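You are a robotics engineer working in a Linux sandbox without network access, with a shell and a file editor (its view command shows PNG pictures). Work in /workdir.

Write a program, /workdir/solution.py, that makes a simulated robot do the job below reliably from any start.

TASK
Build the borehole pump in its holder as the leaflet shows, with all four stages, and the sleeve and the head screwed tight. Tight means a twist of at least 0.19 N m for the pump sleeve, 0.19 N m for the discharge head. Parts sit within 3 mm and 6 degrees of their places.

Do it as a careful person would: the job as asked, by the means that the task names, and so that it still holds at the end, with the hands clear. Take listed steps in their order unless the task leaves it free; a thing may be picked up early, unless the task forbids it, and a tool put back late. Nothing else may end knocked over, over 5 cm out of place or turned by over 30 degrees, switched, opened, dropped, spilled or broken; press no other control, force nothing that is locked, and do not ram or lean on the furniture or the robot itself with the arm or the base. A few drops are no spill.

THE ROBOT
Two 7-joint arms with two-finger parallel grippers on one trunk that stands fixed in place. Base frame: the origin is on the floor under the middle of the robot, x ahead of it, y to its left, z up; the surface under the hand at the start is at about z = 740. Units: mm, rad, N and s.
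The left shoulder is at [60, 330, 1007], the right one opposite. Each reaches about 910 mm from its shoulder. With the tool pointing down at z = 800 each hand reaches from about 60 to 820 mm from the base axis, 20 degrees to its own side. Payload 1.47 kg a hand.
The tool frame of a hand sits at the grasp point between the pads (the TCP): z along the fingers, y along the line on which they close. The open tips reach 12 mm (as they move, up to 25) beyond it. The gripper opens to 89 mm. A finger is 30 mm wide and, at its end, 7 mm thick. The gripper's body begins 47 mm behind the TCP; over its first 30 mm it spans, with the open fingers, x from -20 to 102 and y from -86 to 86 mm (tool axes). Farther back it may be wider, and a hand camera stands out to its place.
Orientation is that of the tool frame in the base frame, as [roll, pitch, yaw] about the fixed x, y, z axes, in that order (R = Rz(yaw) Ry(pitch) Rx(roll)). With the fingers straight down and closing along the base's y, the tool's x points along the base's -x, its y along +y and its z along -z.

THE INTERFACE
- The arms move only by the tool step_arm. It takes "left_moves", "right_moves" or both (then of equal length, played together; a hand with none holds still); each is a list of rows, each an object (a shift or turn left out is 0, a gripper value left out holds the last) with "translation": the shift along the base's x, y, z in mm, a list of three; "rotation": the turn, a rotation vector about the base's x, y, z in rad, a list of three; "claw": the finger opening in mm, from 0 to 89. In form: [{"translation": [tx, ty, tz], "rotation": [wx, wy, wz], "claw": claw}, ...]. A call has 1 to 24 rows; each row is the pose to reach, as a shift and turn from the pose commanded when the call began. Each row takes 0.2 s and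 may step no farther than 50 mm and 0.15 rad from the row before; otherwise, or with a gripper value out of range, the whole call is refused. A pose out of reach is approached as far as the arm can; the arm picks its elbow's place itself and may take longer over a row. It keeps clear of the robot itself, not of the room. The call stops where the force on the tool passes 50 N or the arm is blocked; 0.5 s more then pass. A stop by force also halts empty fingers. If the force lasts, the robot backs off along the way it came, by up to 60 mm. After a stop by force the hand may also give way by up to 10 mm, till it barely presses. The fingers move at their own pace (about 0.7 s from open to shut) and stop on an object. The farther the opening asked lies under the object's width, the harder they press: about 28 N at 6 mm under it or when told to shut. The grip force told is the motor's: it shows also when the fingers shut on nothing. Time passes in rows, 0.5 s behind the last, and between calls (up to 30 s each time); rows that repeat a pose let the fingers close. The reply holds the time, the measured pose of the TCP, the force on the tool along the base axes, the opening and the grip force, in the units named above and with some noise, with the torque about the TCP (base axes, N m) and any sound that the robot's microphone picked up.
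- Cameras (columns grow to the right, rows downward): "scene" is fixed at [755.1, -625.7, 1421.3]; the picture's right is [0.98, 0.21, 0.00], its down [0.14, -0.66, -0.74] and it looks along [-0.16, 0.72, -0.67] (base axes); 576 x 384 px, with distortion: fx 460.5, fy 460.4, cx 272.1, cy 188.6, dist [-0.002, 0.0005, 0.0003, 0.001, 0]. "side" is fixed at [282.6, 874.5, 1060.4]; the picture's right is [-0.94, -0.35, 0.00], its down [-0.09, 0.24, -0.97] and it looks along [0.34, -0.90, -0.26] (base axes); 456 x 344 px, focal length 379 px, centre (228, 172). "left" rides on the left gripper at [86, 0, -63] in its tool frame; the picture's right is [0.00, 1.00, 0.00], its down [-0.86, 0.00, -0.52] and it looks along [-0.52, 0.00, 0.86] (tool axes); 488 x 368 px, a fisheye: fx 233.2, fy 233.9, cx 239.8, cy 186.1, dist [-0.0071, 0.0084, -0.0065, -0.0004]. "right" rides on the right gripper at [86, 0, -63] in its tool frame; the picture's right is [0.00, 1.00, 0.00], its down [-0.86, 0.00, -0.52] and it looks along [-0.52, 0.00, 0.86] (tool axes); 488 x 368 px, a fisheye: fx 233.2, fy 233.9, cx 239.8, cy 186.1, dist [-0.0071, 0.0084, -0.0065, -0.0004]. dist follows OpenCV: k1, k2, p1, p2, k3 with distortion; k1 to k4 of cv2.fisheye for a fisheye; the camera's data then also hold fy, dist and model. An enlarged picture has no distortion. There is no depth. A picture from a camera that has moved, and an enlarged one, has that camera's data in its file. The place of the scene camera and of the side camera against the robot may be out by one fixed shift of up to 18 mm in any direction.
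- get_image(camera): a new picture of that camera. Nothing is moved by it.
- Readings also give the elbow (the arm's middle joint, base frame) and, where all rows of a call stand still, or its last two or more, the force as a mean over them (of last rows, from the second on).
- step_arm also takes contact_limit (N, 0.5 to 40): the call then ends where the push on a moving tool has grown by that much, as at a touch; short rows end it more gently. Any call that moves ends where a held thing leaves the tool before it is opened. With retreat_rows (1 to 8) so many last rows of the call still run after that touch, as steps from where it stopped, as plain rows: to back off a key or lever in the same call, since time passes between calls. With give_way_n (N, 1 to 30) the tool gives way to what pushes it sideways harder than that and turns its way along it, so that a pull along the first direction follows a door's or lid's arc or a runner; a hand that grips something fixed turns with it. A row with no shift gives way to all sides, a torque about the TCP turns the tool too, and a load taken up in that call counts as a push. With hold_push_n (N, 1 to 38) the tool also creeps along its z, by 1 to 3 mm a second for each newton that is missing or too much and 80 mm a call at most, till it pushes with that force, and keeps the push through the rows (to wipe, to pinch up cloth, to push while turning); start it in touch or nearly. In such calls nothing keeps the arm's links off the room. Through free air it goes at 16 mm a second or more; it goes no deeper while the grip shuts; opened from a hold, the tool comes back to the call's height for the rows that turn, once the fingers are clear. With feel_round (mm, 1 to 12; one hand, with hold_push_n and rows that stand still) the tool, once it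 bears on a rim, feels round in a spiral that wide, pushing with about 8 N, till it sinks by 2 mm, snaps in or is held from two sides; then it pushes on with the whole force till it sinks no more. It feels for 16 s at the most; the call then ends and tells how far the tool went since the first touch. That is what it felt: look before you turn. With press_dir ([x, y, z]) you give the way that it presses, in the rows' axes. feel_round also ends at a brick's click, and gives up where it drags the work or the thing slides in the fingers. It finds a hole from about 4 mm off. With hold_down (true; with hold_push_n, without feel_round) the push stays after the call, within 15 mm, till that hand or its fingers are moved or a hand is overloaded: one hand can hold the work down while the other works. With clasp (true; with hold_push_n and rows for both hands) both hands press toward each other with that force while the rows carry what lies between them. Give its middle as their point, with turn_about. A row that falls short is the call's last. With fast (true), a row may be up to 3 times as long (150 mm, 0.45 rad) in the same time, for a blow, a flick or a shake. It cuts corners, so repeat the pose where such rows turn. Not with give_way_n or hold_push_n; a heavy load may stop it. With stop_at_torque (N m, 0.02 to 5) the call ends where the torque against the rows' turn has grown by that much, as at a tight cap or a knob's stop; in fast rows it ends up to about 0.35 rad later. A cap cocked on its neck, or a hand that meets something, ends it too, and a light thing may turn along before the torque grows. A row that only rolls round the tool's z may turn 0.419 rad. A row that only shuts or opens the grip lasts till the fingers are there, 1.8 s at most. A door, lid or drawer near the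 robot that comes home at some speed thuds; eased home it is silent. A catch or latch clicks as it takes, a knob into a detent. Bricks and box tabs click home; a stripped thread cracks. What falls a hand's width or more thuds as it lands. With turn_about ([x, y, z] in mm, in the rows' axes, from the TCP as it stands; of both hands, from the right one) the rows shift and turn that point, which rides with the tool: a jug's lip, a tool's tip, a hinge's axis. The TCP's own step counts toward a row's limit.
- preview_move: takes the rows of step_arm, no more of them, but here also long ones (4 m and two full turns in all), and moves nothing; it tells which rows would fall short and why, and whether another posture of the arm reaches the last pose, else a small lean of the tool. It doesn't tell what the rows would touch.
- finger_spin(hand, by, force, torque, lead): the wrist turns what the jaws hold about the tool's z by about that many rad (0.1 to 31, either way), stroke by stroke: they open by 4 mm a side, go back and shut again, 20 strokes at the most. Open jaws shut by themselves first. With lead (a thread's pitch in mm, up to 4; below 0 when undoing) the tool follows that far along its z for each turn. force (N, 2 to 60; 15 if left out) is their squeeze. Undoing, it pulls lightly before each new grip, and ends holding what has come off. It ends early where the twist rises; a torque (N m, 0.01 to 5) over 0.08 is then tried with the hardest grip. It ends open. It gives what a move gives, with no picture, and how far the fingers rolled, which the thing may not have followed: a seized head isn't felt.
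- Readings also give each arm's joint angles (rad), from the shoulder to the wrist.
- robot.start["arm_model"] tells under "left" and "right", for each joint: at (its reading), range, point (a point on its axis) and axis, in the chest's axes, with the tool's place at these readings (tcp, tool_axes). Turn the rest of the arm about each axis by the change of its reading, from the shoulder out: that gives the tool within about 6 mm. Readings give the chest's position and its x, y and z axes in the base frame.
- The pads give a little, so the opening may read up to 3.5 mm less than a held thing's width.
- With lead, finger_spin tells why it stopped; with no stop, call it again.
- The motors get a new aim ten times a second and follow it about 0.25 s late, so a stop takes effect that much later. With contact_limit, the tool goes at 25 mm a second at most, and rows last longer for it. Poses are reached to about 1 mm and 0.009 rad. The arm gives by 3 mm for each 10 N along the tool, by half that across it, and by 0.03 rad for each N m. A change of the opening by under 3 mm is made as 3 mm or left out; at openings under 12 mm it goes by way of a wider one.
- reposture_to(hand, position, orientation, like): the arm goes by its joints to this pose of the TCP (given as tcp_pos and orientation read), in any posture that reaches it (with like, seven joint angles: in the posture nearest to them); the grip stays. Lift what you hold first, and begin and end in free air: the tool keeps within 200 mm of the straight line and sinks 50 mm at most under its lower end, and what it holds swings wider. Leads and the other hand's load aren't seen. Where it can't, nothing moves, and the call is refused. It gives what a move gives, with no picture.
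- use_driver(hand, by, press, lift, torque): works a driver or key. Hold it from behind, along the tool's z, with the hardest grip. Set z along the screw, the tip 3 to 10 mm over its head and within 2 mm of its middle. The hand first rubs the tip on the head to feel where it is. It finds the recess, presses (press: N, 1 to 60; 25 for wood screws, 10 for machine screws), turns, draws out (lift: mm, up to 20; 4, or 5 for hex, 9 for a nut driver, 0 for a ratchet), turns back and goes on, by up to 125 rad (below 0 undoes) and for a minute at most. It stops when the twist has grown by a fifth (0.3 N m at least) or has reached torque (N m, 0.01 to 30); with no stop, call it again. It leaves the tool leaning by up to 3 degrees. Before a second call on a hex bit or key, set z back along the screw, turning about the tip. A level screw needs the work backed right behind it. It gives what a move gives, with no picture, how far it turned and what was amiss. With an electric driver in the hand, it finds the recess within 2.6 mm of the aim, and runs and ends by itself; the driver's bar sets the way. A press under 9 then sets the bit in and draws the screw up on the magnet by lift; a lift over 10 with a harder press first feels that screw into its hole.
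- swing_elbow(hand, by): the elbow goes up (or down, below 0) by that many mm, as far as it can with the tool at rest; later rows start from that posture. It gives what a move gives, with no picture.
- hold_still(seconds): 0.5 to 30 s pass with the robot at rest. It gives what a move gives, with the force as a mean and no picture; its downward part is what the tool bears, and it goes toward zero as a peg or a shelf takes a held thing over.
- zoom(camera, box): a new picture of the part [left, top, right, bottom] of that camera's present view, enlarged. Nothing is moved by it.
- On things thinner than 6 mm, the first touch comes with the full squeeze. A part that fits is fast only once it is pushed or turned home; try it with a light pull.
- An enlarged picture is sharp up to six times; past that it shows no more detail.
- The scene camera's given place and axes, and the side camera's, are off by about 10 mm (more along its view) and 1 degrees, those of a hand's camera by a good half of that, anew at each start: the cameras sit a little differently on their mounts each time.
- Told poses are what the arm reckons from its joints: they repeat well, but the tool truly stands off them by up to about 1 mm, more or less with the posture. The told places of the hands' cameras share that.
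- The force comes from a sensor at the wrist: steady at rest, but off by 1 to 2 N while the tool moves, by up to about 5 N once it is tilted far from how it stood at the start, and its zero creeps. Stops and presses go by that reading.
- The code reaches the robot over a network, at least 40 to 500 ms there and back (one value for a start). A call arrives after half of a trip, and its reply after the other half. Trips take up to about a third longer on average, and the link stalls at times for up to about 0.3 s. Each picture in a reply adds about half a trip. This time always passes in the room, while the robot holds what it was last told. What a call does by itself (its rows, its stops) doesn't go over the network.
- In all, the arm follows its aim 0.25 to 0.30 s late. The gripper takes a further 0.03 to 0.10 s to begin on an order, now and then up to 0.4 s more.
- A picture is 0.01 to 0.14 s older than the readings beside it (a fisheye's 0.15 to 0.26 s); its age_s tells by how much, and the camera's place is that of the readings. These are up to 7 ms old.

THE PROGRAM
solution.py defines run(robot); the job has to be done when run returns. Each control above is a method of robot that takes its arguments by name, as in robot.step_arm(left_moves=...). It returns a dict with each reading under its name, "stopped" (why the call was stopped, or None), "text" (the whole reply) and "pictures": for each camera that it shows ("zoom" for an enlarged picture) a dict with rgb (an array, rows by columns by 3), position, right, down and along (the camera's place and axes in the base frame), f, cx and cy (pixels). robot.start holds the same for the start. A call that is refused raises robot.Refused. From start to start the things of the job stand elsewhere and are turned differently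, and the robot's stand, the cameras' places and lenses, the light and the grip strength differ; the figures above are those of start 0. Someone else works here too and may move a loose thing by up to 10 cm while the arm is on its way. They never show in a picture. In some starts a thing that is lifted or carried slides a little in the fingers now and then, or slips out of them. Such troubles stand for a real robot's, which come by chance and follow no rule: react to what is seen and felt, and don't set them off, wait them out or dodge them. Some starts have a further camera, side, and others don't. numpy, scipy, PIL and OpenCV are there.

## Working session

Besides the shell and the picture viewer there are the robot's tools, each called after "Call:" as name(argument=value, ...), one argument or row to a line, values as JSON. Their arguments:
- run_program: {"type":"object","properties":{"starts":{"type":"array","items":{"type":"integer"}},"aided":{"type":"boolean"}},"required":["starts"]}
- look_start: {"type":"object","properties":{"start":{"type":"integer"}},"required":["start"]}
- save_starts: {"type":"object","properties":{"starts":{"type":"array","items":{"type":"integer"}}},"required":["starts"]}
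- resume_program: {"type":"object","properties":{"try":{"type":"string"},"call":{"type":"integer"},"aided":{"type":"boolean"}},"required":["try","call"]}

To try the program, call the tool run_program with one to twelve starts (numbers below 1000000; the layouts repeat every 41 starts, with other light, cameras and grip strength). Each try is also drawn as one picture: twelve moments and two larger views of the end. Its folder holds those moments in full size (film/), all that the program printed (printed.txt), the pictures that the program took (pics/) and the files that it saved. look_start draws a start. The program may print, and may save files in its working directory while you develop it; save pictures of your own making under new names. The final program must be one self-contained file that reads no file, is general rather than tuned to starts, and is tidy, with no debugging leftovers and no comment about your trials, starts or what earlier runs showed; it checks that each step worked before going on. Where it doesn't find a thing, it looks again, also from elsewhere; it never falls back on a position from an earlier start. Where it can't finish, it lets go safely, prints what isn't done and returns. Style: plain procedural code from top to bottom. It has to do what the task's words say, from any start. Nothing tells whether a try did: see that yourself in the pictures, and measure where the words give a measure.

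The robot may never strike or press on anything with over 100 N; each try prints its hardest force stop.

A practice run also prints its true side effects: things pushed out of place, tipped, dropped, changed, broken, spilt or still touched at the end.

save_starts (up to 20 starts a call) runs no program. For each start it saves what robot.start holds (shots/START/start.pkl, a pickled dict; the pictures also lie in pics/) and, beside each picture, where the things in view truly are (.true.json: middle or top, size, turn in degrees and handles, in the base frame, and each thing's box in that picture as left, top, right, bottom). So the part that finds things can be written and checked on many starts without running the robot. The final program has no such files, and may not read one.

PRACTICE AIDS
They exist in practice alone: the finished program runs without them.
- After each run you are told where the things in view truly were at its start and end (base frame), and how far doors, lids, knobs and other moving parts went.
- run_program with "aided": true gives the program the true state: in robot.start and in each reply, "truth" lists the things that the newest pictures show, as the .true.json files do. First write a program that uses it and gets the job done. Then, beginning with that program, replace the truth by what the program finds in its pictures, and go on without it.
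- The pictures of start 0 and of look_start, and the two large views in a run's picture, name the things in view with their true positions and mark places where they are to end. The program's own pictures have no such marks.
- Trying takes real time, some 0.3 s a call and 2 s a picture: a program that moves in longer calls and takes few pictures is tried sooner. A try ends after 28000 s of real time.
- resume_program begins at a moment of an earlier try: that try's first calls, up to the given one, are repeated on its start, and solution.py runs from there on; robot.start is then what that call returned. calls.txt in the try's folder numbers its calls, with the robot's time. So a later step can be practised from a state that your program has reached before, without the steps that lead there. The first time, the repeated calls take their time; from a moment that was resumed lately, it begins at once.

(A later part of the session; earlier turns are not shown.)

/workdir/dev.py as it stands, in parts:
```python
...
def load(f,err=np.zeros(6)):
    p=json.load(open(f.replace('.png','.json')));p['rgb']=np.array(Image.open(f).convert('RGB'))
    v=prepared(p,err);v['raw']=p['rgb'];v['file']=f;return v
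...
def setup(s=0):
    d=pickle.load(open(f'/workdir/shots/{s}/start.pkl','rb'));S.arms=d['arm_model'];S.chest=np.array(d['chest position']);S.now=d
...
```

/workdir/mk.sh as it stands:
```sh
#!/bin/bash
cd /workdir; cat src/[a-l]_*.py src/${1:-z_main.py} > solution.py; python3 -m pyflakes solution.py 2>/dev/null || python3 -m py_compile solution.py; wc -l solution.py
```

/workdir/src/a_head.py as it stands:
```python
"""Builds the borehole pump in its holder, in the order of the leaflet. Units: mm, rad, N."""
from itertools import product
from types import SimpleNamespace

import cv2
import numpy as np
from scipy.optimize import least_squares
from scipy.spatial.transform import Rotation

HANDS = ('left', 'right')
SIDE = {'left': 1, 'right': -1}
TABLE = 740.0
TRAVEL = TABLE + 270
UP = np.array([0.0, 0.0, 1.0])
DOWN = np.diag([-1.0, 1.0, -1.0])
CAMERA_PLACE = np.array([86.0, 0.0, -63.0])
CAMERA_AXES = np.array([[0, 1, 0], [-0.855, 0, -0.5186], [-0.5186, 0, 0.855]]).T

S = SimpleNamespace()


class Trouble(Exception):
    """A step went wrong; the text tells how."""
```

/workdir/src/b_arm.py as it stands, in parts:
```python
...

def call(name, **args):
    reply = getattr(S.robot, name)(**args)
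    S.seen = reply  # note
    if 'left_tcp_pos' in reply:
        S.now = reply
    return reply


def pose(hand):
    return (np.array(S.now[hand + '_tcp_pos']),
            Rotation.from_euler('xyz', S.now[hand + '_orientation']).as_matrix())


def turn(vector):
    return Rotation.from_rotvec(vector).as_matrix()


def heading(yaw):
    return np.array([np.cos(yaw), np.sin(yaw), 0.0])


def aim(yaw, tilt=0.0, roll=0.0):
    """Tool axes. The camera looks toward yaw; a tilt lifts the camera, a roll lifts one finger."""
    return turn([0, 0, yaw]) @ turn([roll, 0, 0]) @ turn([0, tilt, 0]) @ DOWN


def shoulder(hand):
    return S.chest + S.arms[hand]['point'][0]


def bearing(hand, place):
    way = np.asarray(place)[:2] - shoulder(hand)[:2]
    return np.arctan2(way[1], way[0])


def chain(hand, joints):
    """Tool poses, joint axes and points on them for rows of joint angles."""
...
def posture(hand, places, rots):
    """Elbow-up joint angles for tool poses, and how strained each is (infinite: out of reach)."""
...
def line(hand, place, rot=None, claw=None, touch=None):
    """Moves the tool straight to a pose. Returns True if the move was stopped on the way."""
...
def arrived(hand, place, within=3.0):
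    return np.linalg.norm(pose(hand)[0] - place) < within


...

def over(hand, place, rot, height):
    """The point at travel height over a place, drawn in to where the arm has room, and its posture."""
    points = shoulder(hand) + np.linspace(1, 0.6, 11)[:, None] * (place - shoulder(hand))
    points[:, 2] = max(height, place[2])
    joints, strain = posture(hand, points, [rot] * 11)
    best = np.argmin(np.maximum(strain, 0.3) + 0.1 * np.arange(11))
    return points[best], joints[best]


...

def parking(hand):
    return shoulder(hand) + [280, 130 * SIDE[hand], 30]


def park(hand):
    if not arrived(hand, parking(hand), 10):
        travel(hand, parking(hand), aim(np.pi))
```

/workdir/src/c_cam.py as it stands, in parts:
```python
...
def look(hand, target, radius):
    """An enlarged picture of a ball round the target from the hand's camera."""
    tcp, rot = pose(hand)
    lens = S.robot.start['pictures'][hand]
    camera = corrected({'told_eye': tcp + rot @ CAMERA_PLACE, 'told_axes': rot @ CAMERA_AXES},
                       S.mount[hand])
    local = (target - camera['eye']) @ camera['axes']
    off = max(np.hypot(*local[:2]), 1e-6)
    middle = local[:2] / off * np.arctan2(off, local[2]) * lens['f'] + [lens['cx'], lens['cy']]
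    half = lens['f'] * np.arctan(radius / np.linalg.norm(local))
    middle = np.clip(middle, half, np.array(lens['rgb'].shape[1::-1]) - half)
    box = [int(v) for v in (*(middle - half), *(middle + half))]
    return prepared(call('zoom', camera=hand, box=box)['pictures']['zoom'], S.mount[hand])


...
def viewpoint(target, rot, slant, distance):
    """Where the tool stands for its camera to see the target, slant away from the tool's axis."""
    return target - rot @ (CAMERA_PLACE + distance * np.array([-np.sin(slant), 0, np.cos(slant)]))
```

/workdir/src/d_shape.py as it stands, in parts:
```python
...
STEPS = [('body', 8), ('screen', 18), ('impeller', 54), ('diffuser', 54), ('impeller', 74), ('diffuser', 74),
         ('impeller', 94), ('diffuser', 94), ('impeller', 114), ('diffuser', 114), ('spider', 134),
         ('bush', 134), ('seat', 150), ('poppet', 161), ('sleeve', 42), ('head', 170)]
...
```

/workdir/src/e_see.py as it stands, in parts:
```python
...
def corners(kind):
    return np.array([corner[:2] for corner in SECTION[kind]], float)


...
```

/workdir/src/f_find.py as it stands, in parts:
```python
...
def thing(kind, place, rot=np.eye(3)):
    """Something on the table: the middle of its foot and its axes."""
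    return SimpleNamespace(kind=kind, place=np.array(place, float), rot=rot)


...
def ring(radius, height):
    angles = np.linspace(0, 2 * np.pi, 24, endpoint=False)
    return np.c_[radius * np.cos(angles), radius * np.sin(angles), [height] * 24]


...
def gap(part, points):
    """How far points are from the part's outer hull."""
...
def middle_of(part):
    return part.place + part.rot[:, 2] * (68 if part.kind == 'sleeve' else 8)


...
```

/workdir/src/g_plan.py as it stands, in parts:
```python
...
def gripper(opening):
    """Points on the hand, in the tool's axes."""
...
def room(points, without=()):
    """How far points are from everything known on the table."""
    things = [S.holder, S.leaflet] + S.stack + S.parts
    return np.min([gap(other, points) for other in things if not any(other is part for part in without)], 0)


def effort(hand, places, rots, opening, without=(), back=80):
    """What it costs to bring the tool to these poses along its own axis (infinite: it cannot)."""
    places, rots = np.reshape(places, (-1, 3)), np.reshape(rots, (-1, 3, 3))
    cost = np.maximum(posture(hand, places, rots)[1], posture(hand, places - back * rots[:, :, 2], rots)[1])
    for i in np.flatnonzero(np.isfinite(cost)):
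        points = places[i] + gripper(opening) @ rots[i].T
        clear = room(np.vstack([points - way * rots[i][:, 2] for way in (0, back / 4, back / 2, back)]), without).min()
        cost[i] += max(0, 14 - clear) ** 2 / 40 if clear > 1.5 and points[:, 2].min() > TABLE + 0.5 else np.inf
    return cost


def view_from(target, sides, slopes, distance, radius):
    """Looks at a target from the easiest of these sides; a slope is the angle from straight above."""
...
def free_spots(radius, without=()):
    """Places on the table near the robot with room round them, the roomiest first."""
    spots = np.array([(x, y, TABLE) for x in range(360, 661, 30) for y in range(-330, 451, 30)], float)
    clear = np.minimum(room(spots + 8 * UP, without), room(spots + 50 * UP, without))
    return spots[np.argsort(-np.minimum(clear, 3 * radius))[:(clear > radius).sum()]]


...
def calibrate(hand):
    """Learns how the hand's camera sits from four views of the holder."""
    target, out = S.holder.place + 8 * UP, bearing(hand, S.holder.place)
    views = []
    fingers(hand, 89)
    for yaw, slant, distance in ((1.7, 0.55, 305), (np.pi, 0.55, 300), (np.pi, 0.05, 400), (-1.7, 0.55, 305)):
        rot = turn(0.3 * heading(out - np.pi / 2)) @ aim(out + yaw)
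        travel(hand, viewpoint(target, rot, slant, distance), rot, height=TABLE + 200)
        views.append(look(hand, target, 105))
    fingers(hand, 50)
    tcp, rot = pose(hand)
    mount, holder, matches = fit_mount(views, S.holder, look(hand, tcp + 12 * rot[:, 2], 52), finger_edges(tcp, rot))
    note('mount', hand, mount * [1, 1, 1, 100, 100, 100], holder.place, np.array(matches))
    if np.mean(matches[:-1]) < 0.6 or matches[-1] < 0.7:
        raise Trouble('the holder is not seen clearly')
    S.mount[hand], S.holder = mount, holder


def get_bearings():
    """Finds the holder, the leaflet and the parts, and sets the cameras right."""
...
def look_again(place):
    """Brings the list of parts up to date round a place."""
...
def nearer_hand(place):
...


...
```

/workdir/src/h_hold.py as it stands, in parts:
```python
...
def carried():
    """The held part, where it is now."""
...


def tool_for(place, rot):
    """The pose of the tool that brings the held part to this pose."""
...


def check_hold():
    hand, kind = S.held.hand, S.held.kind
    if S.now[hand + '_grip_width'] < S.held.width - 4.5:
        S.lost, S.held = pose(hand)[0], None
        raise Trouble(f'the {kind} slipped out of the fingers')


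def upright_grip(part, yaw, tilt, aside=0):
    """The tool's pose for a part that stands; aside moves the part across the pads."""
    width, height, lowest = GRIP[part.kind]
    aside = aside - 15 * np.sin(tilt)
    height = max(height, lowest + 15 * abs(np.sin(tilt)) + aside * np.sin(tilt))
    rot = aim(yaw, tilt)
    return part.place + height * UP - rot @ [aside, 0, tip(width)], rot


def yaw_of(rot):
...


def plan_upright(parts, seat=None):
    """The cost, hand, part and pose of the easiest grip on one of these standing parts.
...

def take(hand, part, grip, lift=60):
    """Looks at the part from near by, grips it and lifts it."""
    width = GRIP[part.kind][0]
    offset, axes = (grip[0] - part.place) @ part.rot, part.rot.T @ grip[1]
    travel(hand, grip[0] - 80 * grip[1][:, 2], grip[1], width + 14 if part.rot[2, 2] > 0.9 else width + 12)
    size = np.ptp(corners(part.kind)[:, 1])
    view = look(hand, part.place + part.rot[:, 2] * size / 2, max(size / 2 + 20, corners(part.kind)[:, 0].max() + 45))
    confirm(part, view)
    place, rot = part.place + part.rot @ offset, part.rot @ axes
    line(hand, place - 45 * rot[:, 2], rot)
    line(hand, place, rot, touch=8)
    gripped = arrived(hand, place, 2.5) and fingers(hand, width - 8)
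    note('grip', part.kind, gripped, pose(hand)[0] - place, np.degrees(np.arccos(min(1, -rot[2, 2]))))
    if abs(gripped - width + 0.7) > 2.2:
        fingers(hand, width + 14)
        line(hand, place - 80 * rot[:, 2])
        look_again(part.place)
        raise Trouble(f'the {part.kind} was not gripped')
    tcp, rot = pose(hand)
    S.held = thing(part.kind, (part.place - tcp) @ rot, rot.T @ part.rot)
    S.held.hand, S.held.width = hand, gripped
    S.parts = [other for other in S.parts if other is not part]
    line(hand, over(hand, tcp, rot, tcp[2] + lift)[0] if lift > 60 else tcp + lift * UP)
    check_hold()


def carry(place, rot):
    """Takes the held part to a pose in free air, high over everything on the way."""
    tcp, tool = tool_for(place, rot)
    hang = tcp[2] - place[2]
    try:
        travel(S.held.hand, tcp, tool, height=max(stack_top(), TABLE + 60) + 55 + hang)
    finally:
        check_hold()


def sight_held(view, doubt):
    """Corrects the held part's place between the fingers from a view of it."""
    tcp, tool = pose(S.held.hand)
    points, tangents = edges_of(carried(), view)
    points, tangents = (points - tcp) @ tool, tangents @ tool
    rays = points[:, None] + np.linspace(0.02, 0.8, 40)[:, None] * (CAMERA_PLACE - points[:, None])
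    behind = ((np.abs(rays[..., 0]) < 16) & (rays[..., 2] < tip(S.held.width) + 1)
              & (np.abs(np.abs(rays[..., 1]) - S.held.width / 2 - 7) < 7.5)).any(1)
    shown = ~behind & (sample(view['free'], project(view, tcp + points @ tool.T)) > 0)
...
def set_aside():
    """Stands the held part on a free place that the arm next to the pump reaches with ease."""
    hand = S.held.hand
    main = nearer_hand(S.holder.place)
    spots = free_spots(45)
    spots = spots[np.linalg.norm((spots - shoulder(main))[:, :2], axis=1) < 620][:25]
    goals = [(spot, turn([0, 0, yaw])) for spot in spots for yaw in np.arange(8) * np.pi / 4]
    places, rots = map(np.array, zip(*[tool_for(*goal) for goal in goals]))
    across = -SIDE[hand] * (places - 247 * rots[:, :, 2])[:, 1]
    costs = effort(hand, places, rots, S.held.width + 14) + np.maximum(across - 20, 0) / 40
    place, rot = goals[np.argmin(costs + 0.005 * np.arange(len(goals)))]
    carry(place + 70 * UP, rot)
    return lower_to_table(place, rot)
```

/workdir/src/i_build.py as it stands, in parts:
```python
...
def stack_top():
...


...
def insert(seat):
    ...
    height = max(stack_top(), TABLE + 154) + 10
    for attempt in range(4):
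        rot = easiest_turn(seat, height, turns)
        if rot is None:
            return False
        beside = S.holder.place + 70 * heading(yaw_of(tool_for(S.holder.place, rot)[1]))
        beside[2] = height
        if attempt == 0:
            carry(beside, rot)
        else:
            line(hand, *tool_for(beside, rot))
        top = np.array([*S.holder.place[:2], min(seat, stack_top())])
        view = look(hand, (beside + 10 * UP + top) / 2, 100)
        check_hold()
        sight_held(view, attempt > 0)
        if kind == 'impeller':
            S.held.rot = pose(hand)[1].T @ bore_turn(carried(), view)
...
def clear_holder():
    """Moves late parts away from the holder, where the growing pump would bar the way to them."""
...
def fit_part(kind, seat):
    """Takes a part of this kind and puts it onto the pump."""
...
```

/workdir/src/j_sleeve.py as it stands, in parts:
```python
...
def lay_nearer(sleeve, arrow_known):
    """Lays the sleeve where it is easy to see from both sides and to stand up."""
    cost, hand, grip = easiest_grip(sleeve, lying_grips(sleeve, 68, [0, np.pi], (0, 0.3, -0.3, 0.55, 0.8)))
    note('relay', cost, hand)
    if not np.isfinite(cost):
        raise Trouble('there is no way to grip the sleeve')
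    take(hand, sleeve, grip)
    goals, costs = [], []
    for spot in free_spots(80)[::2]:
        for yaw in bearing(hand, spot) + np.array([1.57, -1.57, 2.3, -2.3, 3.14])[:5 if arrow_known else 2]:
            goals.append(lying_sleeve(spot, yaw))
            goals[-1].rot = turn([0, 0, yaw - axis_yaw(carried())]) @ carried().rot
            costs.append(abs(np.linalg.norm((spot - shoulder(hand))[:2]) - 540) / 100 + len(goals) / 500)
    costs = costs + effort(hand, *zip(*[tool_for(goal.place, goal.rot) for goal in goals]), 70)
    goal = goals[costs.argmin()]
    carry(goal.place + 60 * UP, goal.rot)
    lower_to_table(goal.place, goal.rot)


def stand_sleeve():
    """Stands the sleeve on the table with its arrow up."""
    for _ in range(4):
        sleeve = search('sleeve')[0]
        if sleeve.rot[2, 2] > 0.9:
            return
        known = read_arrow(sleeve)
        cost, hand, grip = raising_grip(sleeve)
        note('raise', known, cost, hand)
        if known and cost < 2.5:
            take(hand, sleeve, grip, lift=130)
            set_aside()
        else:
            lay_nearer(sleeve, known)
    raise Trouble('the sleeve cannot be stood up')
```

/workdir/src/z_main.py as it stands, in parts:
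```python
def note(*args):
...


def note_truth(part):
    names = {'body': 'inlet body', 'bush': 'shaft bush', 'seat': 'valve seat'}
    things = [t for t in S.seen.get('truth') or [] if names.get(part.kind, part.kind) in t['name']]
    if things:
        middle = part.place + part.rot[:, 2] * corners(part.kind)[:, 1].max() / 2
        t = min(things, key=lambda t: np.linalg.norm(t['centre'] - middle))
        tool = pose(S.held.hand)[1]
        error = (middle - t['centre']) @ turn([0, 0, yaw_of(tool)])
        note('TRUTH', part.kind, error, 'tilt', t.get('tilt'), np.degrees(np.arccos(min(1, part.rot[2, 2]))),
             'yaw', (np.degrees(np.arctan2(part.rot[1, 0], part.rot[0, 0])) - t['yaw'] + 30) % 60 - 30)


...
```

View /workdir/runs/032_start123/film.png

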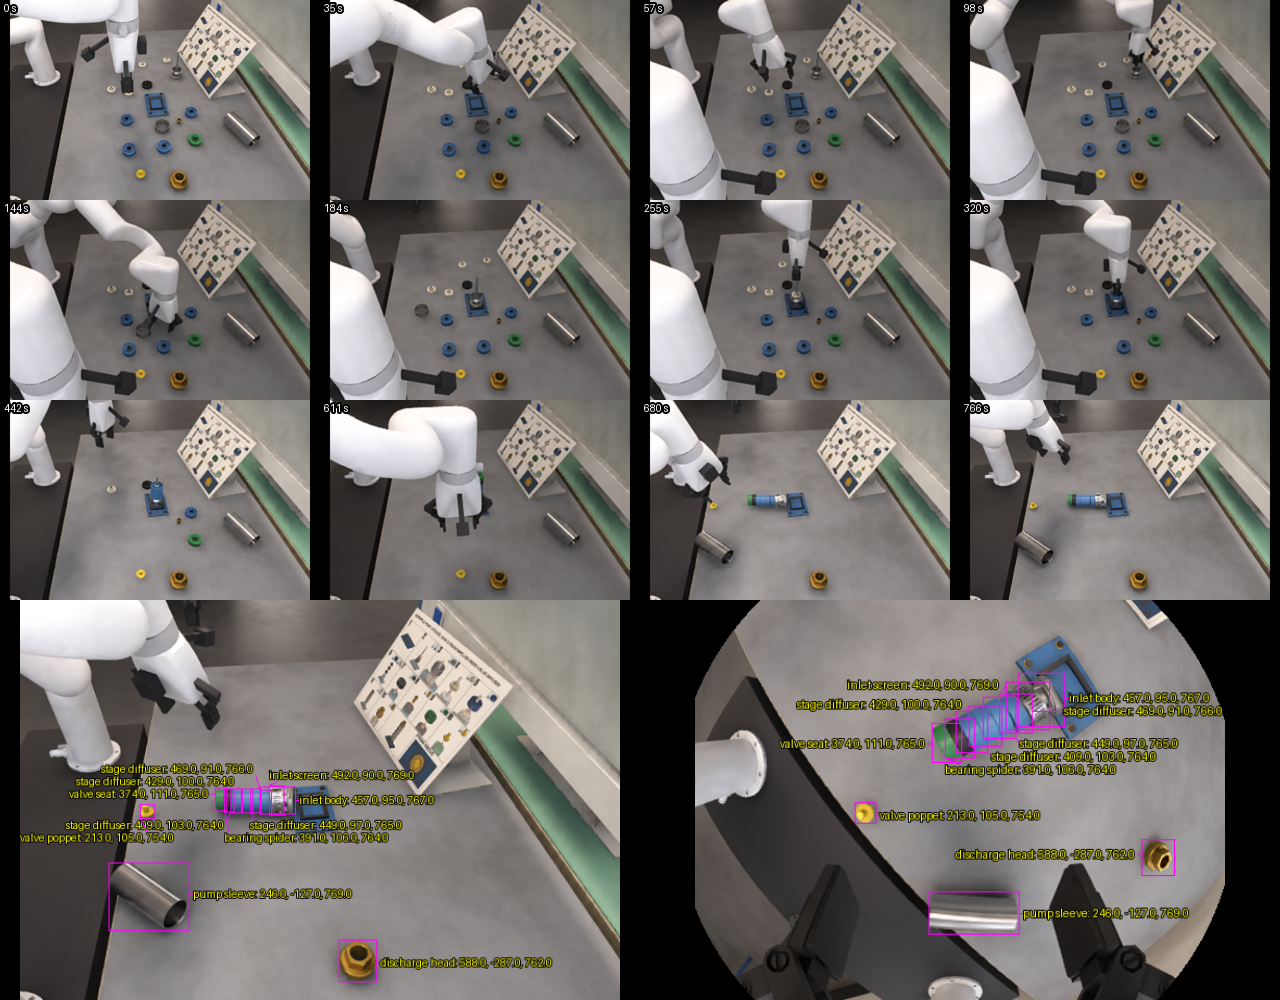

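```bash
cd /workdir && awk '$2>636 && $2<690' runs/032_start123/calls.txt | tr '\n' ';'; ls runs/032_start123 runs/032_start123/film; ls runs/032_start123/pics | tail -24 | tr '\n' ' '; echo; awk '$2>415' runs/032_start127/calls.txt| tr '\n' ';'
```

```text
344 637.3 s step_arm;345 637.7 s zoom;346 642.5 s reposture_to;347 644.4 s step_arm;348 644.7 s zoom;349 646.9 s step_arm;350 648.6 s reposture_to;351 650.7 s step_arm;352 651.1 s zoom;353 652.8 s step_arm;354 655.8 s step_arm;355 658.0 s step_arm;356 659.5 s step_arm;357 661.9 s step_arm;358 666.9 s reposture_to;359 668.9 s step_arm;360 670.2 s step_arm;361 671.9 s step_arm;362 673.4 s step_arm;363 675.0 s step_arm;364 677.4 s step_arm;365 680.4 s reposture_to;366 682.1 s step_arm;367 682.5 s zoom;368 685.1 s step_arm;369 688.0 s reposture_to;370 689.4 s step_arm;371 689.7 s zoom;runs/032_start123:
calls.txt
film
film.png
notes.txt
pics
printed.txt
solution.py

runs/032_start123/film:
00_0s.png
01_35s.png
02_57s.png
03_98s.png
04_144s.png
05_184s.png
06_255s.png
07_320s.png
08_442s.png
09_611s.png
10_680s.png
11_766s.png
428_zoom.json 428_zoom.png 431_zoom.json 431_zoom.png 433_zoom.json 433_zoom.png 435_zoom.json 435_zoom.png 438_zoom.json 438_zoom.png 441_zoom.json 441_zoom.png 443_zoom.json 443_zoom.png 445_zoom.json 445_zoom.png 447_zoom.json 447_zoom.png 451_zoom.json 451_zoom.png 457_zoom.json 457_zoom.png 461_zoom.json 461_zoom.png 
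254 415.2 s reposture_to;255 416.9 s step_arm;256 417.0 s zoom;257 418.1 s step_arm;258 420.8 s step_arm;259 422.0 s step_arm;260 423.3 s step_arm;261 425.1 s step_arm;262 429.1 s step_arm;263 430.0 s step_arm;264 430.9 s step_arm;
```

```bash
cd /workdir && python3 - <<'E'
def sub(f,a,b):
    s=open(f).read();assert s.count(a)==1,(f,a,s.count(a));open(f,'w').write(s.replace(a,b))
sub('src/b_arm.py',"""    reply = getattr(S.robot, name)(**args)
    S.seen = reply  # note
""","""    reply = traced(name, args)  # note
""")
sub('src/z_main.py',"def note_truth(part):",'''def traced(name, args):
    hand = args.get('hand') or args.get('camera') or ('left' if 'left_moves' in args else 'right')
    try:
        reply = getattr(S.robot, name)(**args)
    except S.robot.Refused as refusal:
        note('REFUSED', name, hand, args.get('position'), str(refusal)[:300])
        raise
    S.seen = reply
    S.count = getattr(S, 'count', 0) + 1
    if 'left_tcp_pos' in reply and name != 'zoom':
        known = ('clock', 'left_', 'right_', 'chest')
        extra = [l for l in reply['text'].splitlines() if not l.startswith(known)]
        with open('trace.txt', 'a') as f:
            print(S.count, reply['clock'], name[:4], hand[0], reply[hand + '_tcp_pos'], reply[hand + '_orientation'], reply[hand + '_grip_width'],
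                  reply[hand + '_wrist_force'], reply[hand + '_joint angles'], extra, file=f)
    return reply


def note_truth(part):''')
E
./mk.sh
```

```text
1282 solution.py
```

Call:
run_program(
  starts=[123,127],
  aided=true,
)

```text
start 123: the program ran to its end; ended at 671 s after 367 calls; force stops 0; side effects: none; picture: runs/033_start123/film.png
truly, at the start (base frame, mm): inlet body middle [701.0, 270.0, 813.0], turned 64.0 degrees; inlet screen middle [574.0, -56.0, 752.0], turned 141.0 degrees; stage impeller middle [376.0, 201.0, 749.0], turned 68.0 degrees; stage diffuser middle [437.0, -4.0, 750.0], turned 56.0 degrees; stage impeller middle [456.0, 169.0, 749.0], turned 44.0 degrees; stage diffuser middle [564.0, -151.0, 750.0], turned 159.0 degrees; stage impeller middle [542.0, 386.0, 749.0], turned -54.0 degrees; stage diffuser middle [438.0, -147.0, 750.0], turned -41.0 degrees; stage impeller middle [680.0, 414.0, 749.0], turned -106.0 degrees; stage diffuser middle [708.0, 6.0, 750.0], turned -106.0 degrees; bearing spider middle [547.0, 211.0, 748.0], turned 155.0 degrees; flanged shaft bush middle [645.0, -38.0, 752.0], turned -169.0 degrees; valve seat middle [686.0, -134.0, 749.0], turned 7.0 degrees; valve poppet middle [470.0, -245.0, 754.0], turned 154.0 degrees; pump sleeve middle [871.0, -116.0, 769.0], turned 19.0 degrees; discharge head middle [588.0, -287.0, 762.0], turned -83.0 degrees
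truly, at the end (base frame, mm): inlet body middle [571.0, 80.0, 821.0], turned 90.0 degrees; inlet screen middle [570.0, 80.0, 770.0], turned -104.0 degrees; stage impeller middle [571.0, 80.0, 823.0], turned 147.0 degrees; stage diffuser middle [571.0, 80.0, 824.0], turned 155.0 degrees; stage impeller middle [571.0, 80.0, 803.0], turned 149.0 degrees; stage diffuser middle [572.0, 80.0, 844.0], turned -81.0 degrees; stage impeller middle [571.0, 80.0, 863.0], turned 30.0 degrees; stage diffuser middle [572.0, 79.0, 804.0], turned 78.0 degrees; stage impeller middle [571.0, 80.0, 843.0], turned -30.0 degrees; stage diffuser middle [571.0, 79.0, 864.0], turned -46.0 degrees; bearing spider middle [571.0, 80.0, 882.0], turned -132.0 degrees; flanged shaft bush middle [571.0, 80.0, 886.0], turned -64.0 degrees; valve seat middle [571.0, 80.0, 899.0], turned 127.0 degrees; valve poppet middle [572.0, 81.0, 915.0], turned -68.0 degrees; pump sleeve middle [910.0, -100.0, 769.0], turned 19.0 degrees; discharge head middle [588.0, -287.0, 762.0], turned -83.0 degrees
solution.py:633: RuntimeWarning: invalid value encountered in arccos
  off = np.arccos(ray @ rot @ [np.sin(0.4), 0, -np.cos(0.4)])
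170 the impeller was not gripped
617 the sleeve slipped out of the fingers
663 there is no way to grip the sleeve
669 there is no way to grip the sleeve

start 127: the program ran to its end; ended at 806 s after 412 calls; force stops 0; side effects: none; picture: runs/033_start127/film.png
truly, at the start (base frame, mm): inlet body middle [714.0, 321.0, 813.0], turned -107.0 degrees; inlet screen middle [766.0, 477.0, 752.0], turned 84.0 degrees; stage impeller middle [491.0, 75.0, 749.0], turned 27.0 degrees; stage diffuser middle [670.0, -186.0, 750.0], turned -20.0 degrees; stage impeller middle [790.0, 224.0, 749.0], turned -118.0 degrees; stage diffuser middle [587.0, 65.0, 750.0], turned -102.0 degrees; stage impeller middle [560.0, 147.0, 749.0], turned 11.0 degrees; stage diffuser middle [650.0, -316.0, 750.0], turned -3.0 degrees; stage impeller middle [609.0, 446.0, 749.0], turned 123.0 degrees; stage diffuser middle [733.0, -343.0, 750.0], turned -87.0 degrees; bearing spider middle [517.0, 283.0, 748.0], turned 81.0 degrees; flanged shaft bush middle [681.0, 162.0, 752.0], turned -136.0 degrees; valve seat middle [509.0, -221.0, 749.0], turned 101.0 degrees; valve poppet middle [780.0, -201.0, 754.0], turned -171.0 degrees; pump sleeve middle [857.0, -86.0, 769.0], turned -6.0 degrees; discharge head middle [787.0, 91.0, 762.0], turned 110.0 degrees
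truly, at the end (base frame, mm): inlet body middle [670.0, 80.0, 821.0], turned -88.0 degrees; inlet screen middle [670.0, 80.0, 770.0], turned 113.0 degrees; stage impeller middle [670.0, 81.0, 843.0], turned 92.0 degrees; stage diffuser middle [670.0, 81.0, 864.0], turned 71.0 degrees; stage impeller middle [670.0, 81.0, 863.0], turned -90.0 degrees; stage diffuser middle [670.0, 80.0, 804.0], turned -124.0 degrees; stage impeller middle [670.0, 80.0, 803.0], turned 91.0 degrees; stage diffuser middle [670.0, 80.0, 824.0], turned 104.0 degrees; stage impeller middle [670.0, 80.0, 823.0], turned -148.0 degrees; stage diffuser middle [670.0, 81.0, 844.0], turned 32.0 degrees; bearing spider middle [670.0, 81.0, 882.0], turned 172.0 degrees; flanged shaft bush middle [670.0, 80.0, 886.0], turned -167.0 degrees; valve seat middle [670.0, 81.0, 899.0], turned -155.0 degrees; valve poppet middle [670.0, 81.0, 915.0], turned -96.0 degrees; pump sleeve middle [670.0, 80.0, 850.0], turned -23.0 degrees; discharge head middle [670.0, 80.0, 932.0], turned -160.0 degrees
174 the diffuser was not gripped
done
```

```bash
cd /workdir && grep -n "REFUSED" runs/033*/notes.txt | cut -c1-400; sed -n '/seated poppet/,$p' runs/033_start123/notes.txt | cut -c1-130; awk '$2>596 && $2<622' runs/033_start123/trace.txt | cut -c1-300; cat > solution.py <<'E'
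def run(robot):
    for k in ('clock','right_tcp_pos','right_orientation','right_joint angles','right_elbow','right_grip_width','left_tcp_pos','stopped'): print(k, robot.start.get(k))
    robot.get_image(camera='scene')
E
```

```text
runs/033_start127/notes.txt:132:528 REFUSED reposture_to right [547.6968955595362, -238.47879646159788, 995.8075756617603] it found no way there; nothing moved
588 seated poppet -2.0 0.88 0.88 0.37
594 locate sleeve 0.72 [-1.8  1.2  0. ]
594 label 0.0
594 raise False inf left
594 relay 2.3 right
600 locate sleeve 0.72 [-0.6 -0.   0. ]
607 grip sleeve 56.9 [0.14 0.65 1.56] 34.38
617 TROUBLE the sleeve slipped out of the fingers
663 locate sleeve 0.74 [-1.2  0.6  0. ]
663 label 0.0
663 raise False inf left
663 relay inf left
663 TROUBLE there is no way to grip the sleeve
669 locate sleeve 0.76 [-0.6 -0.   0. ]
669 label 0.0
669 raise False inf left
669 relay inf left
669 TROUBLE there is no way to grip the sleeve
328 597.2 step r [746.9, -183.2, 1011.2] [-2.868, 0.122, -1.728] 88.9 [-0.3, 0.4, 0.5] [0.225, 0.586, -0.03, 1.199, 0.035, 1.058, 1.936] ["right joints allow a turn about the tool's z of: [1.222, -5.411]"]
329 598.9 repo r [819.0, -136.1, 1009.9] [-2.543, 0.005, -1.204] 88.9 [-0.3, 0.4, 0.3] [0.23, 0.716, 0.007, 1.138, 0.115, 0.696, 1.374] []
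330 600.9 step r [819.4, -135.9, 846.8] [-2.541, -0.005, -1.204] 69.5 [-0.5, 0.6, 0.6] [0.229, 0.892, 0.024, 1.314, 0.147, 0.34, 1.318] ["right joints allow a turn about the tool's z of: [2.094, -5.061]"]
332 602.9 step r [837.5, -129.5, 818.5] [-2.536, 0.0, -1.211] 69.5 [-0.5, 0.3, 0.9] [0.237, 1.021, 0.019, 1.169, 0.147, 0.353, 1.332] ["right joints allow a turn about the tool's z of: [2.094, -4.887]"]
333 606.0 step r [861.3, -119.6, 781.1] [-2.541, 0.0, -1.211] 69.5 [-0.5, 0.0, 0.1] [0.248, 1.234, 0.003, 0.881, 0.138, 0.431, 1.353] ["right joints allow a turn about the tool's z of: [1.92, -4.887]"]
334 607.5 step r [861.3, -119.4, 782.5] [-2.547, 0.004, -1.211] 56.9 [-1.8, 0.4, 3.5] [0.246, 1.239, 0.005, 0.866, 0.14, 0.449, 1.353] ["right joints allow a turn about the tool's z of: [1.92, -4.887]"]
335 608.9 step r [861.7, -119.8, 841.0] [-2.548, 0.003, -1.211] 56.9 [-0.7, 0.1, -2.6] [0.251, 1.126, -0.007, 0.901, 0.14, 0.529, 1.363] ["right joints allow a turn about the tool's z of: [1.92, -4.887]"]
336 611.2 step r [840.6, -125.7, 947.7] [-2.545, 0.003, -1.211] 49.0 [-0.6, 0.2, 1.0] [0.258, 0.871, -0.024, 1.052, 0.141, 0.628, 1.372] ["right joints allow a turn about the tool's z of: [1.92, -4.887]", 'stopped in row 4 (right hand): the held thing left the tool; the commanded pose is now the mea
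337 615.6 repo r [395.6, 35.4, 998.3] [-2.546, 0.005, 2.395] 49.0 [0.3, 0.3, 0.4] [0.796, 0.67, 0.058, 1.007, -0.026, 2.061, -1.546] []
338 617.5 step r [395.6, 34.8, 841.6] [-2.55, 0.002, 2.393] 49.0 [-0.1, 0.9, 0.3] [0.796, 0.73, 0.044, 1.358, -0.021, 1.648, -1.55] ["right joints allow a turn about the tool's z of: [5.061, -1.92]"]
339 620.6 step r [395.4, 35.7, 1010.7] [-2.553, 0.002, 2.393] 49.0 [0.1, 0.3, 0.9] [0.787, 0.67, 0.073, 0.97, -0.031, 2.091, -1.541] ["right joints allow a turn about the tool's z of: [5.061, -1.571]"]
```

Call:
resume_program(
  try="032_start123",
  call=358,
)

```text
start 123: the program ran to its end; ended at 668 s after 1 calls; force stops 0; side effects: bh sleeve is still touched; picture: runs/034_start123/film.png
truly, at the start (base frame, mm): inlet body middle [701.0, 270.0, 813.0], turned 64.0 degrees; inlet screen middle [574.0, -56.0, 752.0], turned 141.0 degrees; stage impeller middle [376.0, 201.0, 749.0], turned 68.0 degrees; stage diffuser middle [437.0, -4.0, 750.0], turned 56.0 degrees; stage impeller middle [456.0, 169.0, 749.0], turned 44.0 degrees; stage diffuser middle [564.0, -151.0, 750.0], turned 159.0 degrees; stage impeller middle [542.0, 386.0, 749.0], turned -54.0 degrees; stage diffuser middle [438.0, -147.0, 750.0], turned -41.0 degrees; stage impeller middle [680.0, 414.0, 749.0], turned -106.0 degrees; stage diffuser middle [708.0, 6.0, 750.0], turned -106.0 degrees; bearing spider middle [547.0, 211.0, 748.0], turned 155.0 degrees; flanged shaft bush middle [645.0, -38.0, 752.0], turned -169.0 degrees; valve seat middle [686.0, -134.0, 749.0], turned 7.0 degrees; valve poppet middle [470.0, -245.0, 754.0], turned 154.0 degrees; pump sleeve middle [871.0, -116.0, 769.0], turned 19.0 degrees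; discharge head middle [588.0, -287.0, 762.0], turned -83.0 degrees
truly, at the end (base frame, mm): inlet body middle [457.0, 91.0, 767.0], turned 86.0 degrees; inlet screen middle [492.0, 89.0, 769.0], turned -83.0 degrees; stage impeller middle [403.0, 94.0, 764.0], turned 87.0 degrees; stage diffuser middle [426.0, 93.0, 764.0], turned 85.0 degrees; stage impeller middle [423.0, 93.0, 765.0], turned 81.0 degrees; stage diffuser middle [446.0, 91.0, 765.0], turned -94.0 degrees; stage impeller middle [443.0, 92.0, 766.0], turned 92.0 degrees; stage diffuser middle [468.0, 88.0, 766.0], turned 93.0 degrees; stage impeller middle [471.0, 90.0, 767.0], turned -98.0 degrees; stage diffuser middle [404.0, 93.0, 764.0], turned -93.0 degrees; bearing spider middle [386.0, 96.0, 764.0], turned -94.0 degrees; flanged shaft bush middle [379.0, 97.0, 763.0], turned -95.0 degrees; valve seat middle [362.0, 96.0, 764.0], turned 102.0 degrees; valve poppet middle [213.0, 105.0, 754.0], turned 171.0 degrees; pump sleeve middle [387.0, 26.0, 978.0], turned 123.0 degrees; discharge head middle [588.0, -287.0, 762.0], turned -83.0 degrees
clock 666.9
right_tcp_pos [395.0, 35.0, 997.0]
right_orientation [-2.548, 0.002, 2.396]
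right_joint angles [0.796, 0.663, 0.054, 1.021, -0.024, 2.053, -1.552]
right_elbow [212.8, -170.0, 1205.9]
right_grip_width 56.9
left_tcp_pos [340.2, 459.9, 1037.1]
stopped None
```

```bash
cd /workdir && awk '$2>515 && $2<542' runs/033_start127/trace.txt | cut -c1-330; sed -n 126,136p runs/033_start127/notes.txt | cut -c1-200; python3 - <<'E'
from dev import *
setup(0);print(np.array(S.arms['left']['range']),np.array(S.arms['right']['range']));print(np.array(S.arms['left']['point']))
E
```

```text
325 515.1 step r [734.6, -45.5, 1010.3] [2.862, 0.124, 2.281] 88.9 [0.0, 0.1, 0.2] [0.394, 0.742, 0.026, 0.951, -0.056, 1.147, -1.871] ["right joints allow a turn about the tool's z of: [5.236, -1.222]"]
326 517.0 repo r [805.9, -81.9, 1009.5] [2.544, 0.0, 1.485] 88.9 [-0.1, -0.2, 0.7] [0.382, 0.784, -0.007, 1.004, -0.339, 0.838, -0.944] []
327 518.9 step r [806.6, -81.5, 846.8] [2.541, -0.002, 1.484] 69.6 [0.3, 0.0, 0.7] [0.403, 0.935, -0.073, 1.206, -0.421, 0.492, -0.787] ["right joints allow a turn about the tool's z of: [4.538, -2.443]"]
329 520.3 step r [823.2, -84.3, 818.8] [2.539, -0.004, 1.498] 69.6 [0.3, 0.1, 0.9] [0.377, 1.045, -0.059, 1.091, -0.412, 0.483, -0.82] ["right joints allow a turn about the tool's z of: [4.538, -2.443]"]
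330 523.2 step r [849.3, -86.7, 780.2] [2.539, 0.005, 1.506] 69.6 [0.4, -0.1, 0.6] [0.349, 1.267, -0.037, 0.796, -0.384, 0.553, -0.885] ["right joints allow a turn about the tool's z of: [4.363, -2.269]"]
331 525.0 step r [849.3, -86.4, 780.8] [2.538, 0.005, 1.505] 56.7 [0.6, -1.5, 0.6] [0.351, 1.265, -0.04, 0.799, -0.386, 0.552, -0.88] ["right joints allow a turn about the tool's z of: [4.363, -2.269]"]
332 526.2 step r [848.8, -86.5, 840.3] [2.539, 0.005, 1.504] 56.7 [0.2, -0.1, -2.6] [0.346, 1.147, -0.017, 0.848, -0.377, 0.623, -0.915] ["right joints allow a turn about the tool's z of: [4.363, -2.269]"]
333 528.3 step r [817.3, -96.2, 996.6] [2.539, 0.005, 1.504] 56.7 [0.1, -0.3, -2.4] [0.337, 0.808, 0.024, 1.005, -0.356, 0.799, -0.977] ["right joints allow a turn about the tool's z of: [4.363, -2.269]"]
334 532.0 step r [665.2, -176.7, 994.8] [2.545, 0.003, -0.112] 56.7 [0.2, -0.2, -3.1] [0.59, 1.045, -0.524, 0.496, -0.11, 1.899, 0.34] ['right hand out of reach, approached as far as the arm can: row 15 (row 15: the arm is stretched; short by 10.0 mm and 0.122 rad)', "right joints allow a turn about the tool's z of: [2.793, -3.4
335 532.9 step r [658.0, -180.5, 994.7] [2.547, 0.002, -0.178] 56.7 [0.3, -0.4, -3.0] [0.557, 1.091, -0.529, 0.398, -0.082, 1.976, 0.386] ['right hand out of reach, approached as far as the arm can: row 1 (row 1: the arm is stretched; short by 4.0 mm and 0.052 rad)', "right joints allow a turn about the tool's z of: [2.793, -3.4
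336 536.0 step r [547.3, -239.2, 840.7] [2.54, 0.004, -1.388] 56.7 [-0.1, -0.2, -3.4] [0.613, 0.85, -0.651, 1.328, 0.37, 1.719, 1.316] ["right joints allow a turn about the tool's z of: [1.92, -4.712]"]
337 537.0 step r [547.4, -238.1, 803.2] [2.532, 0.009, -1.377] 56.7 [-0.2, 0.0, -3.2] [0.62, 0.916, -0.656, 1.34, 0.41, 1.663, 1.29] ["right joints allow a turn about the tool's z of: [1.92, -5.061]"]
338 539.0 step r [547.6, -238.2, 780.8] [2.543, 0.003, -1.377] 56.7 [0.1, -0.1, -2.7] [0.62, 0.941, -0.642, 1.363, 0.421, 1.609, 1.292] ["right joints allow a turn about the tool's z of: [1.92, -5.061]", "stopped in row 7 (right hand): the force on the tool changed by as much as was asked; the commanded pose now lies on the row'
339 540.2 step r [547.6, -238.2, 780.7] [2.541, 0.003, -1.377] 67.5 [0.4, -0.2, 0.1] [0.62, 0.941, -0.642, 1.363, 0.421, 1.609, 1.292] ["right joints allow a turn about the tool's z of: [1.92, -5.061]"]
340 541.5 step r [592.3, -229.4, 846.2] [2.543, 0.002, -1.377] 67.5 [0.0, 0.0, -0.1] [0.48, 1.033, -0.611, 0.942, 0.412, 1.885, 1.351] ["right joints allow a turn about the tool's z of: [1.92, -4.712]"]
512 locate sleeve 0.6 [ 1.8 -1.2  0. ]
512 label 0.0
512 raise False inf left
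512 relay 2.61 right
518 locate sleeve 0.49 [-3. -0.  0.]
525 grip sleeve 56.7 [ 0.3  -0.09 -0.14] 34.38
528 REFUSED reposture_to right [547.6968955595362, -238.47879646159788, 995.8075756617603] it found no way there; nothing moved
547 locate sleeve 0.68 [-6.  -0.6  0. ]
547 label 0.0
556 locate sleeve 0.86 [ 1.2 -3.   0. ]
556 label -0.07
[[-3.05  3.05]
 [-2.02  2.06]
 [-3.05  3.05]
 [-0.05  3.16]
 [-3.05  3.05]
 [-1.66  3.11]
 [-3.05  3.05]] [[-3.05  3.05]
 [-2.02  2.06]
 [-3.05  3.05]
 [-0.05  3.16]
 [-3.05  3.05]
 [-1.66  3.11]
 [-3.05  3.05]]
[[ 60.  330.    0. ]
 [ 60.  330.    0. ]
 [ 60.4 472.9 255.8]
 [108.7 455.  265.7]
 [413.9 285.5 228. ]
 [413.9 285.5 228. ]
 [476.3 241.9 131. ]]
```

```bash
cd /workdir && python3 - <<'E'
def sub(f,a,b,n=1):
    s=open(f).read();assert s.count(a)==n,(f,a,s.count(a));open(f,'w').write(s.replace(a,b))
s=open('src/b_arm.py').read()
a=s.index('def over(');b=s.index('def parking')
s=s[:a]+'''def hull(hand):
    """Points on the hand and on what it holds, in the tool's axes."""
    points = gripper(S.now[hand + '_grip_width'])
    if S.held and S.held.hand == hand:
        skin = np.vstack([ring(*corner)[::3] for corner in corners(S.held.kind)])
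        points = np.vstack([points, S.held.place + skin @ S.held.rot.T])
    return points


def over(hand, place, rot):
    """The point at travel height over a place, drawn in to where the arm has room, and its posture."""
    skin = hull(hand) @ rot.T
    points = shoulder(hand) + np.linspace(1, 0.6, 11)[:, None] * (place - shoulder(hand))
    points[:, 2] = max(max(stack_top(), TABLE + 150) + 50 - skin[:, 2].min(), place[2])
    joints, strain = posture(hand, points, [rot] * 11)
    clear = room(np.linspace(place, points, 6)[2:, :, None] + skin).min((0, 2))
    best = np.argmin(np.clip(strain, 0.3, 9) + 0.1 * np.arange(11) + np.maximum(20 - clear, 0))
    return points[best], joints[best]


def swing(hand, place, rot, splits=3):
    """Goes by the joints to over a place, by way of poses between where the hand would sag too near."""
    top, joints = over(hand, place, rot)
    tcps, rots = chain(hand, np.linspace(S.now[hand + '_joint angles'], joints, 13))[:2]
    clear = room(tcps[:, None] + hull(hand) @ rots.transpose(0, 2, 1)).min(1)
    note('swing', hand, splits, clear.min(), tcps[:, 2].min() - min(tcps[[0, -1], 2])) if clear.min() < 40 else 0
    if clear.min() >= min(30, clear[0] - 3, clear[-1] - 3) or splits == 0:
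        try:
            call('reposture_to', hand=hand, position=top.tolist(), like=joints.tolist(),
                 orientation=Rotation.from_matrix(rot).as_euler('xyz').tolist())
            return
        except S.robot.Refused:
            if splits == 0:
                raise Trouble(f'the {hand} arm finds no way to its aim')
    swing(hand, (tcps[0] + top) / 2, rots[6], splits - 1)
    swing(hand, place, rot, splits - 1)


def travel(hand, place, rot, claw=None):
    """Takes the tool up, across and down to a pose in free air; the other arm makes way."""
    if not np.allclose(place, parking(hand)):
        park(HANDS[hand == 'left'])
    top = over(hand, *pose(hand))[0]
    if top[2] > pose(hand)[0][2] + 5:
        line(hand, top)
    swing(hand, place, rot)
    if claw is not None or not arrived(hand, place):
        line(hand, place, rot, claw)
    if not arrived(hand, place, 5):
        raise Trouble(f'the {hand} hand does not reach its aim')


'''+s[b:]
s=s.replace('''        S.now = reply
''','''        S.now = reply
    if S.held and S.now[S.held.hand + '_grip_width'] < S.held.width - 4.5:
        S.lost, S.held = carried(), None
        raise Trouble(f'the {S.lost.kind} slipped out of the fingers')
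''')
s=s.replace("def call(name, **args):\n",'def call(name, **args):\n    """Runs one of the robot\'s controls, keeps its readings and notices a part that is lost."""\n')
open('src/b_arm.py','w').write(s)
sub('src/a_head.py',"TRAVEL = TABLE + 270\n","")
sub('src/g_plan.py',", rot, height=TABLE + 200)",", rot)")
sub('src/g_plan.py','''    things = [S.holder, S.leaflet] + S.stack + S.parts
    return np.min([gap(other, points) for other in things if not any(other is part for part in without)], 0)
''','''    things = [other for other in [S.holder, S.leaflet] + S.stack + S.parts if other]
    return np.min([gap(other, points) for other in things if not any(other is part for part in without)]
                  + [np.full(points.shape[:-1], 999)], 0)
''')
sub('src/g_plan.py','''    cost = np.maximum(posture(hand, places, rots)[1], posture(hand, places - back * rots[:, :, 2], rots)[1])
''','''    joints, cost = posture(hand, places, rots)
    cost = np.maximum(cost, posture(hand, places - back * rots[:, :, 2], rots)[1])
    elbows, wrists = chain(hand, joints)[3][:, 3:5].transpose(1, 0, 2)
    cost[room(np.linspace(wrists, elbows, 8)).min(0) < 65] = np.inf
''')
sub('src/g_plan.py',"off = np.arccos(ray @ rot @ [np.sin(0.4), 0, -np.cos(0.4)])","off = np.linalg.norm(ray - rot @ [np.sin(0.4), 0, -np.cos(0.4)])")
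s=open('src/h_hold.py').read()
a=s.index('def check_hold');b=s.index('def upright_grip');s=s[:a]+s[b:]
a=s.index('def carry(');b=s.index('def sight_held');s=s[:a]+s[b:]
s=s.replace("    check_hold()\n","").replace("line(hand, over(hand, tcp, rot, tcp[2] + lift)[0] if lift > 60 else tcp + lift * UP)","line(hand, tcp + 60 * UP)").replace("def take(hand, part, grip, lift=60):","def take(hand, part, grip):")
s=s.replace("carry(place + 70 * UP, rot)","travel(hand, *tool_for(place + 70 * UP, rot))")
open('src/h_hold.py','w').write(s)
sub('src/i_build.py',"        check_hold()\n","",2)
sub('src/i_build.py',"carry(beside, rot)","travel(hand, *tool_for(beside, rot))")
sub('src/j_sleeve.py',"carry(goal.place + 60 * UP, goal.rot)","travel(hand, *tool_for(goal.place + 60 * UP, goal.rot))")
sub('src/j_sleeve.py',", lift=130","")
s=open('src/z_main.py').read()
a=s.index('def run(')
open('src/l_notes.py','w').write(s[:a].rstrip()+'''


def true_things(kind=None):
    names = {'inlet body':'body','inlet screen':'screen','stage impeller':'impeller','stage diffuser':'diffuser','bearing spider':'spider','flanged shaft bush':'bush','valve seat':'seat','valve poppet':'poppet','pump sleeve':'sleeve','discharge head':'head'}
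    return [dict(t, kind=names[t['name']]) for t in S.seen.get('truth') or [] if t['name'] in names and kind in (None, names[t['name']])]


KEPT = ('mount', 'holder', 'leaflet', 'stack', 'parts', 'held', 'axis', 'lost', 'count')


def save_state():
    import pickle
    pickle.dump({key: getattr(S, key) for key in KEPT}, open(f'state_{S.count}.pkl', 'wb'))


def begin(robot):
    import pickle
    S.robot, S.now, S.arms = robot, robot.start, robot.start.get('arm_model')
    S.chest = np.array(robot.start['chest position'])
    S.mount = {hand: np.zeros(6) for hand in HANDS}
    S.stack, S.parts, S.held, S.axis, S.lost, S.holder, S.leaflet = [], [], None, {}, None, None, None
    if robot.start['clock'] > 0:
        vars(S).update(pickle.load(open('/workdir/tmp/state.pkl', 'rb')))
        return
    S.lens = {hand: dict(robot.start['pictures'][hand], rgb=np.zeros((368, 488, 0))) for hand in HANDS}
    get_bearings()
    note([(p.kind, round(p.score, 2)) for p in S.parts])
''')
s=open('src/l_notes.py').read().replace("'lost', 'count')","'lost', 'count', 'arms', 'lens')");open('src/l_notes.py','w').write(s)
sub('src/c_cam.py',"lens = S.robot.start['pictures'][hand]","lens = S.lens[hand]")
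open('src/z_main.py','w').write('''

def run(robot):
    begin(robot)
    for kind, seat in STEPS[len(S.stack):]:
        for attempt in range(3):
            try:
                save_state()
                if not S.stack:
                    clear_holder()
                fit_part(kind, TABLE + seat)
                break
            except Trouble as trouble:
                note('TROUBLE', trouble)
                print(int(S.now['clock']), trouble)
                if S.lost is not None:
                    look_again(S.lost.place)
                    S.lost = None
                if S.held or 'seat' in str(trouble):
                    return
        else:
            return
    for hand in HANDS:
        park(hand)
    print('done')
''')
open('src/y_drop.py','w').write('''

def shot(name, view, extra):
    import pickle
    pickle.dump(dict({k: v for k, v in view.items() if k not in ('edges', 'free', 'rgb')}, rgb=np.uint8(view['rgb']), **extra), open(name + '.pkl', 'wb'))


def run(robot):
    begin(robot)
    rng = np.random.default_rng(int(S.holder.place[0] * 100))
    done = set()
    for n, part in enumerate(sorted(S.parts, key=lambda p: rng.random())):
        if part.kind in ('sleeve',):
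            continue
        try:
            cost, hand, part, grip = plan_upright([part])
            if cost > 3:
                continue
            take(hand, part, grip)
            other = HANDS[hand == 'left']
            if part.kind not in done and UNDER:
                done.add(part.kind)
                rot = aim(SIDE[hand] * np.pi / 2, 1.35)
                travel(hand, np.array([480, SIDE[hand] * 40, 1010]), rot)
                middle = middle_of(carried())
                rot = aim(-SIDE[hand] * np.pi / 2, 1.35)
                line(other, np.array([480, -SIDE[hand] * 330, 1010]), aim(np.pi))
                swing(other, np.array([480, -SIDE[hand] * 200, 1010]), rot)
                line(other, viewpoint(middle, rot, 0.3, 230), rot)
                shot('under_' + part.kind, look(other, middle, 50), dict(part=carried()))
                line(other, np.array([480, -SIDE[hand] * 250, 1010]), rot)
            spot = free_spots(40)[:20][rng.integers(20)] * [0, 1, 1] * [1, 0.7, 1] + [rng.uniform(450, 620), 0, 0]
            rot = turn([0, 0, np.pi - yaw_of(grip[1])]) @ grip[1]
            speed = rng.choice([0, 20, 40]) * heading(rng.uniform(0, 6.28))
            travel(hand, spot + 225 * UP - 3 * speed, rot)
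            width, S.held = S.held.width, None
            call('step_arm', **{hand + '_moves': [dict(translation=(speed * i).tolist(), claw=width + 4 if i > 2 else width - 8) for i in range(1, 6)]})
            call('hold_still', seconds=3)
            view = view_from(spot, bearing(nearer_hand(spot), spot) + [2.5, np.pi, 3.8], (0, 0.25, 0.5), 370, 190)
            things = true_things()
            new = [t for t in things if t['kind'] == part.kind and all(np.linalg.norm(p.place[:2] - t['centre'][:2]) > 8 for p in S.parts)]
            note('DROP', part.kind, np.linalg.norm(speed), [(np.array(t['centre']) - spot, t['tilt']) for t in new])
            shot(f'drop_{n}_top', view, dict(things=things, new=new, kind=part.kind, parts=S.parts))
            for t in new[:1]:
                S.parts.append(thing(part.kind, [*t['centre'][:2], TABLE]))
                for k, side in enumerate((0.9, -0.9) * (t['tilt'] > 5)):
                    centre = np.array(t['centre'])
                    view = view_from(centre, bearing(nearer_hand(centre), centre) + np.pi + side + np.array([-0.3, 0, 0.3]), (0.7, 0.5), 240, 70)
                    if view:
                        shot(f'drop_{n}_side{k}', view, dict(new=new, kind=part.kind))
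        except Trouble as trouble:
            note('TROUBLE', trouble)
            if S.held:
                set_aside()


UNDER = True
''')
E
./mk.sh y_drop.py; cat pics/../mk.sh
```

```text
1346 solution.py
#!/bin/bash
cd /workdir; cat src/[a-l]_*.py src/${1:-z_main.py} > solution.py; python3 -m pyflakes solution.py 2>/dev/null || python3 -m py_compile solution.py; wc -l solution.py
```

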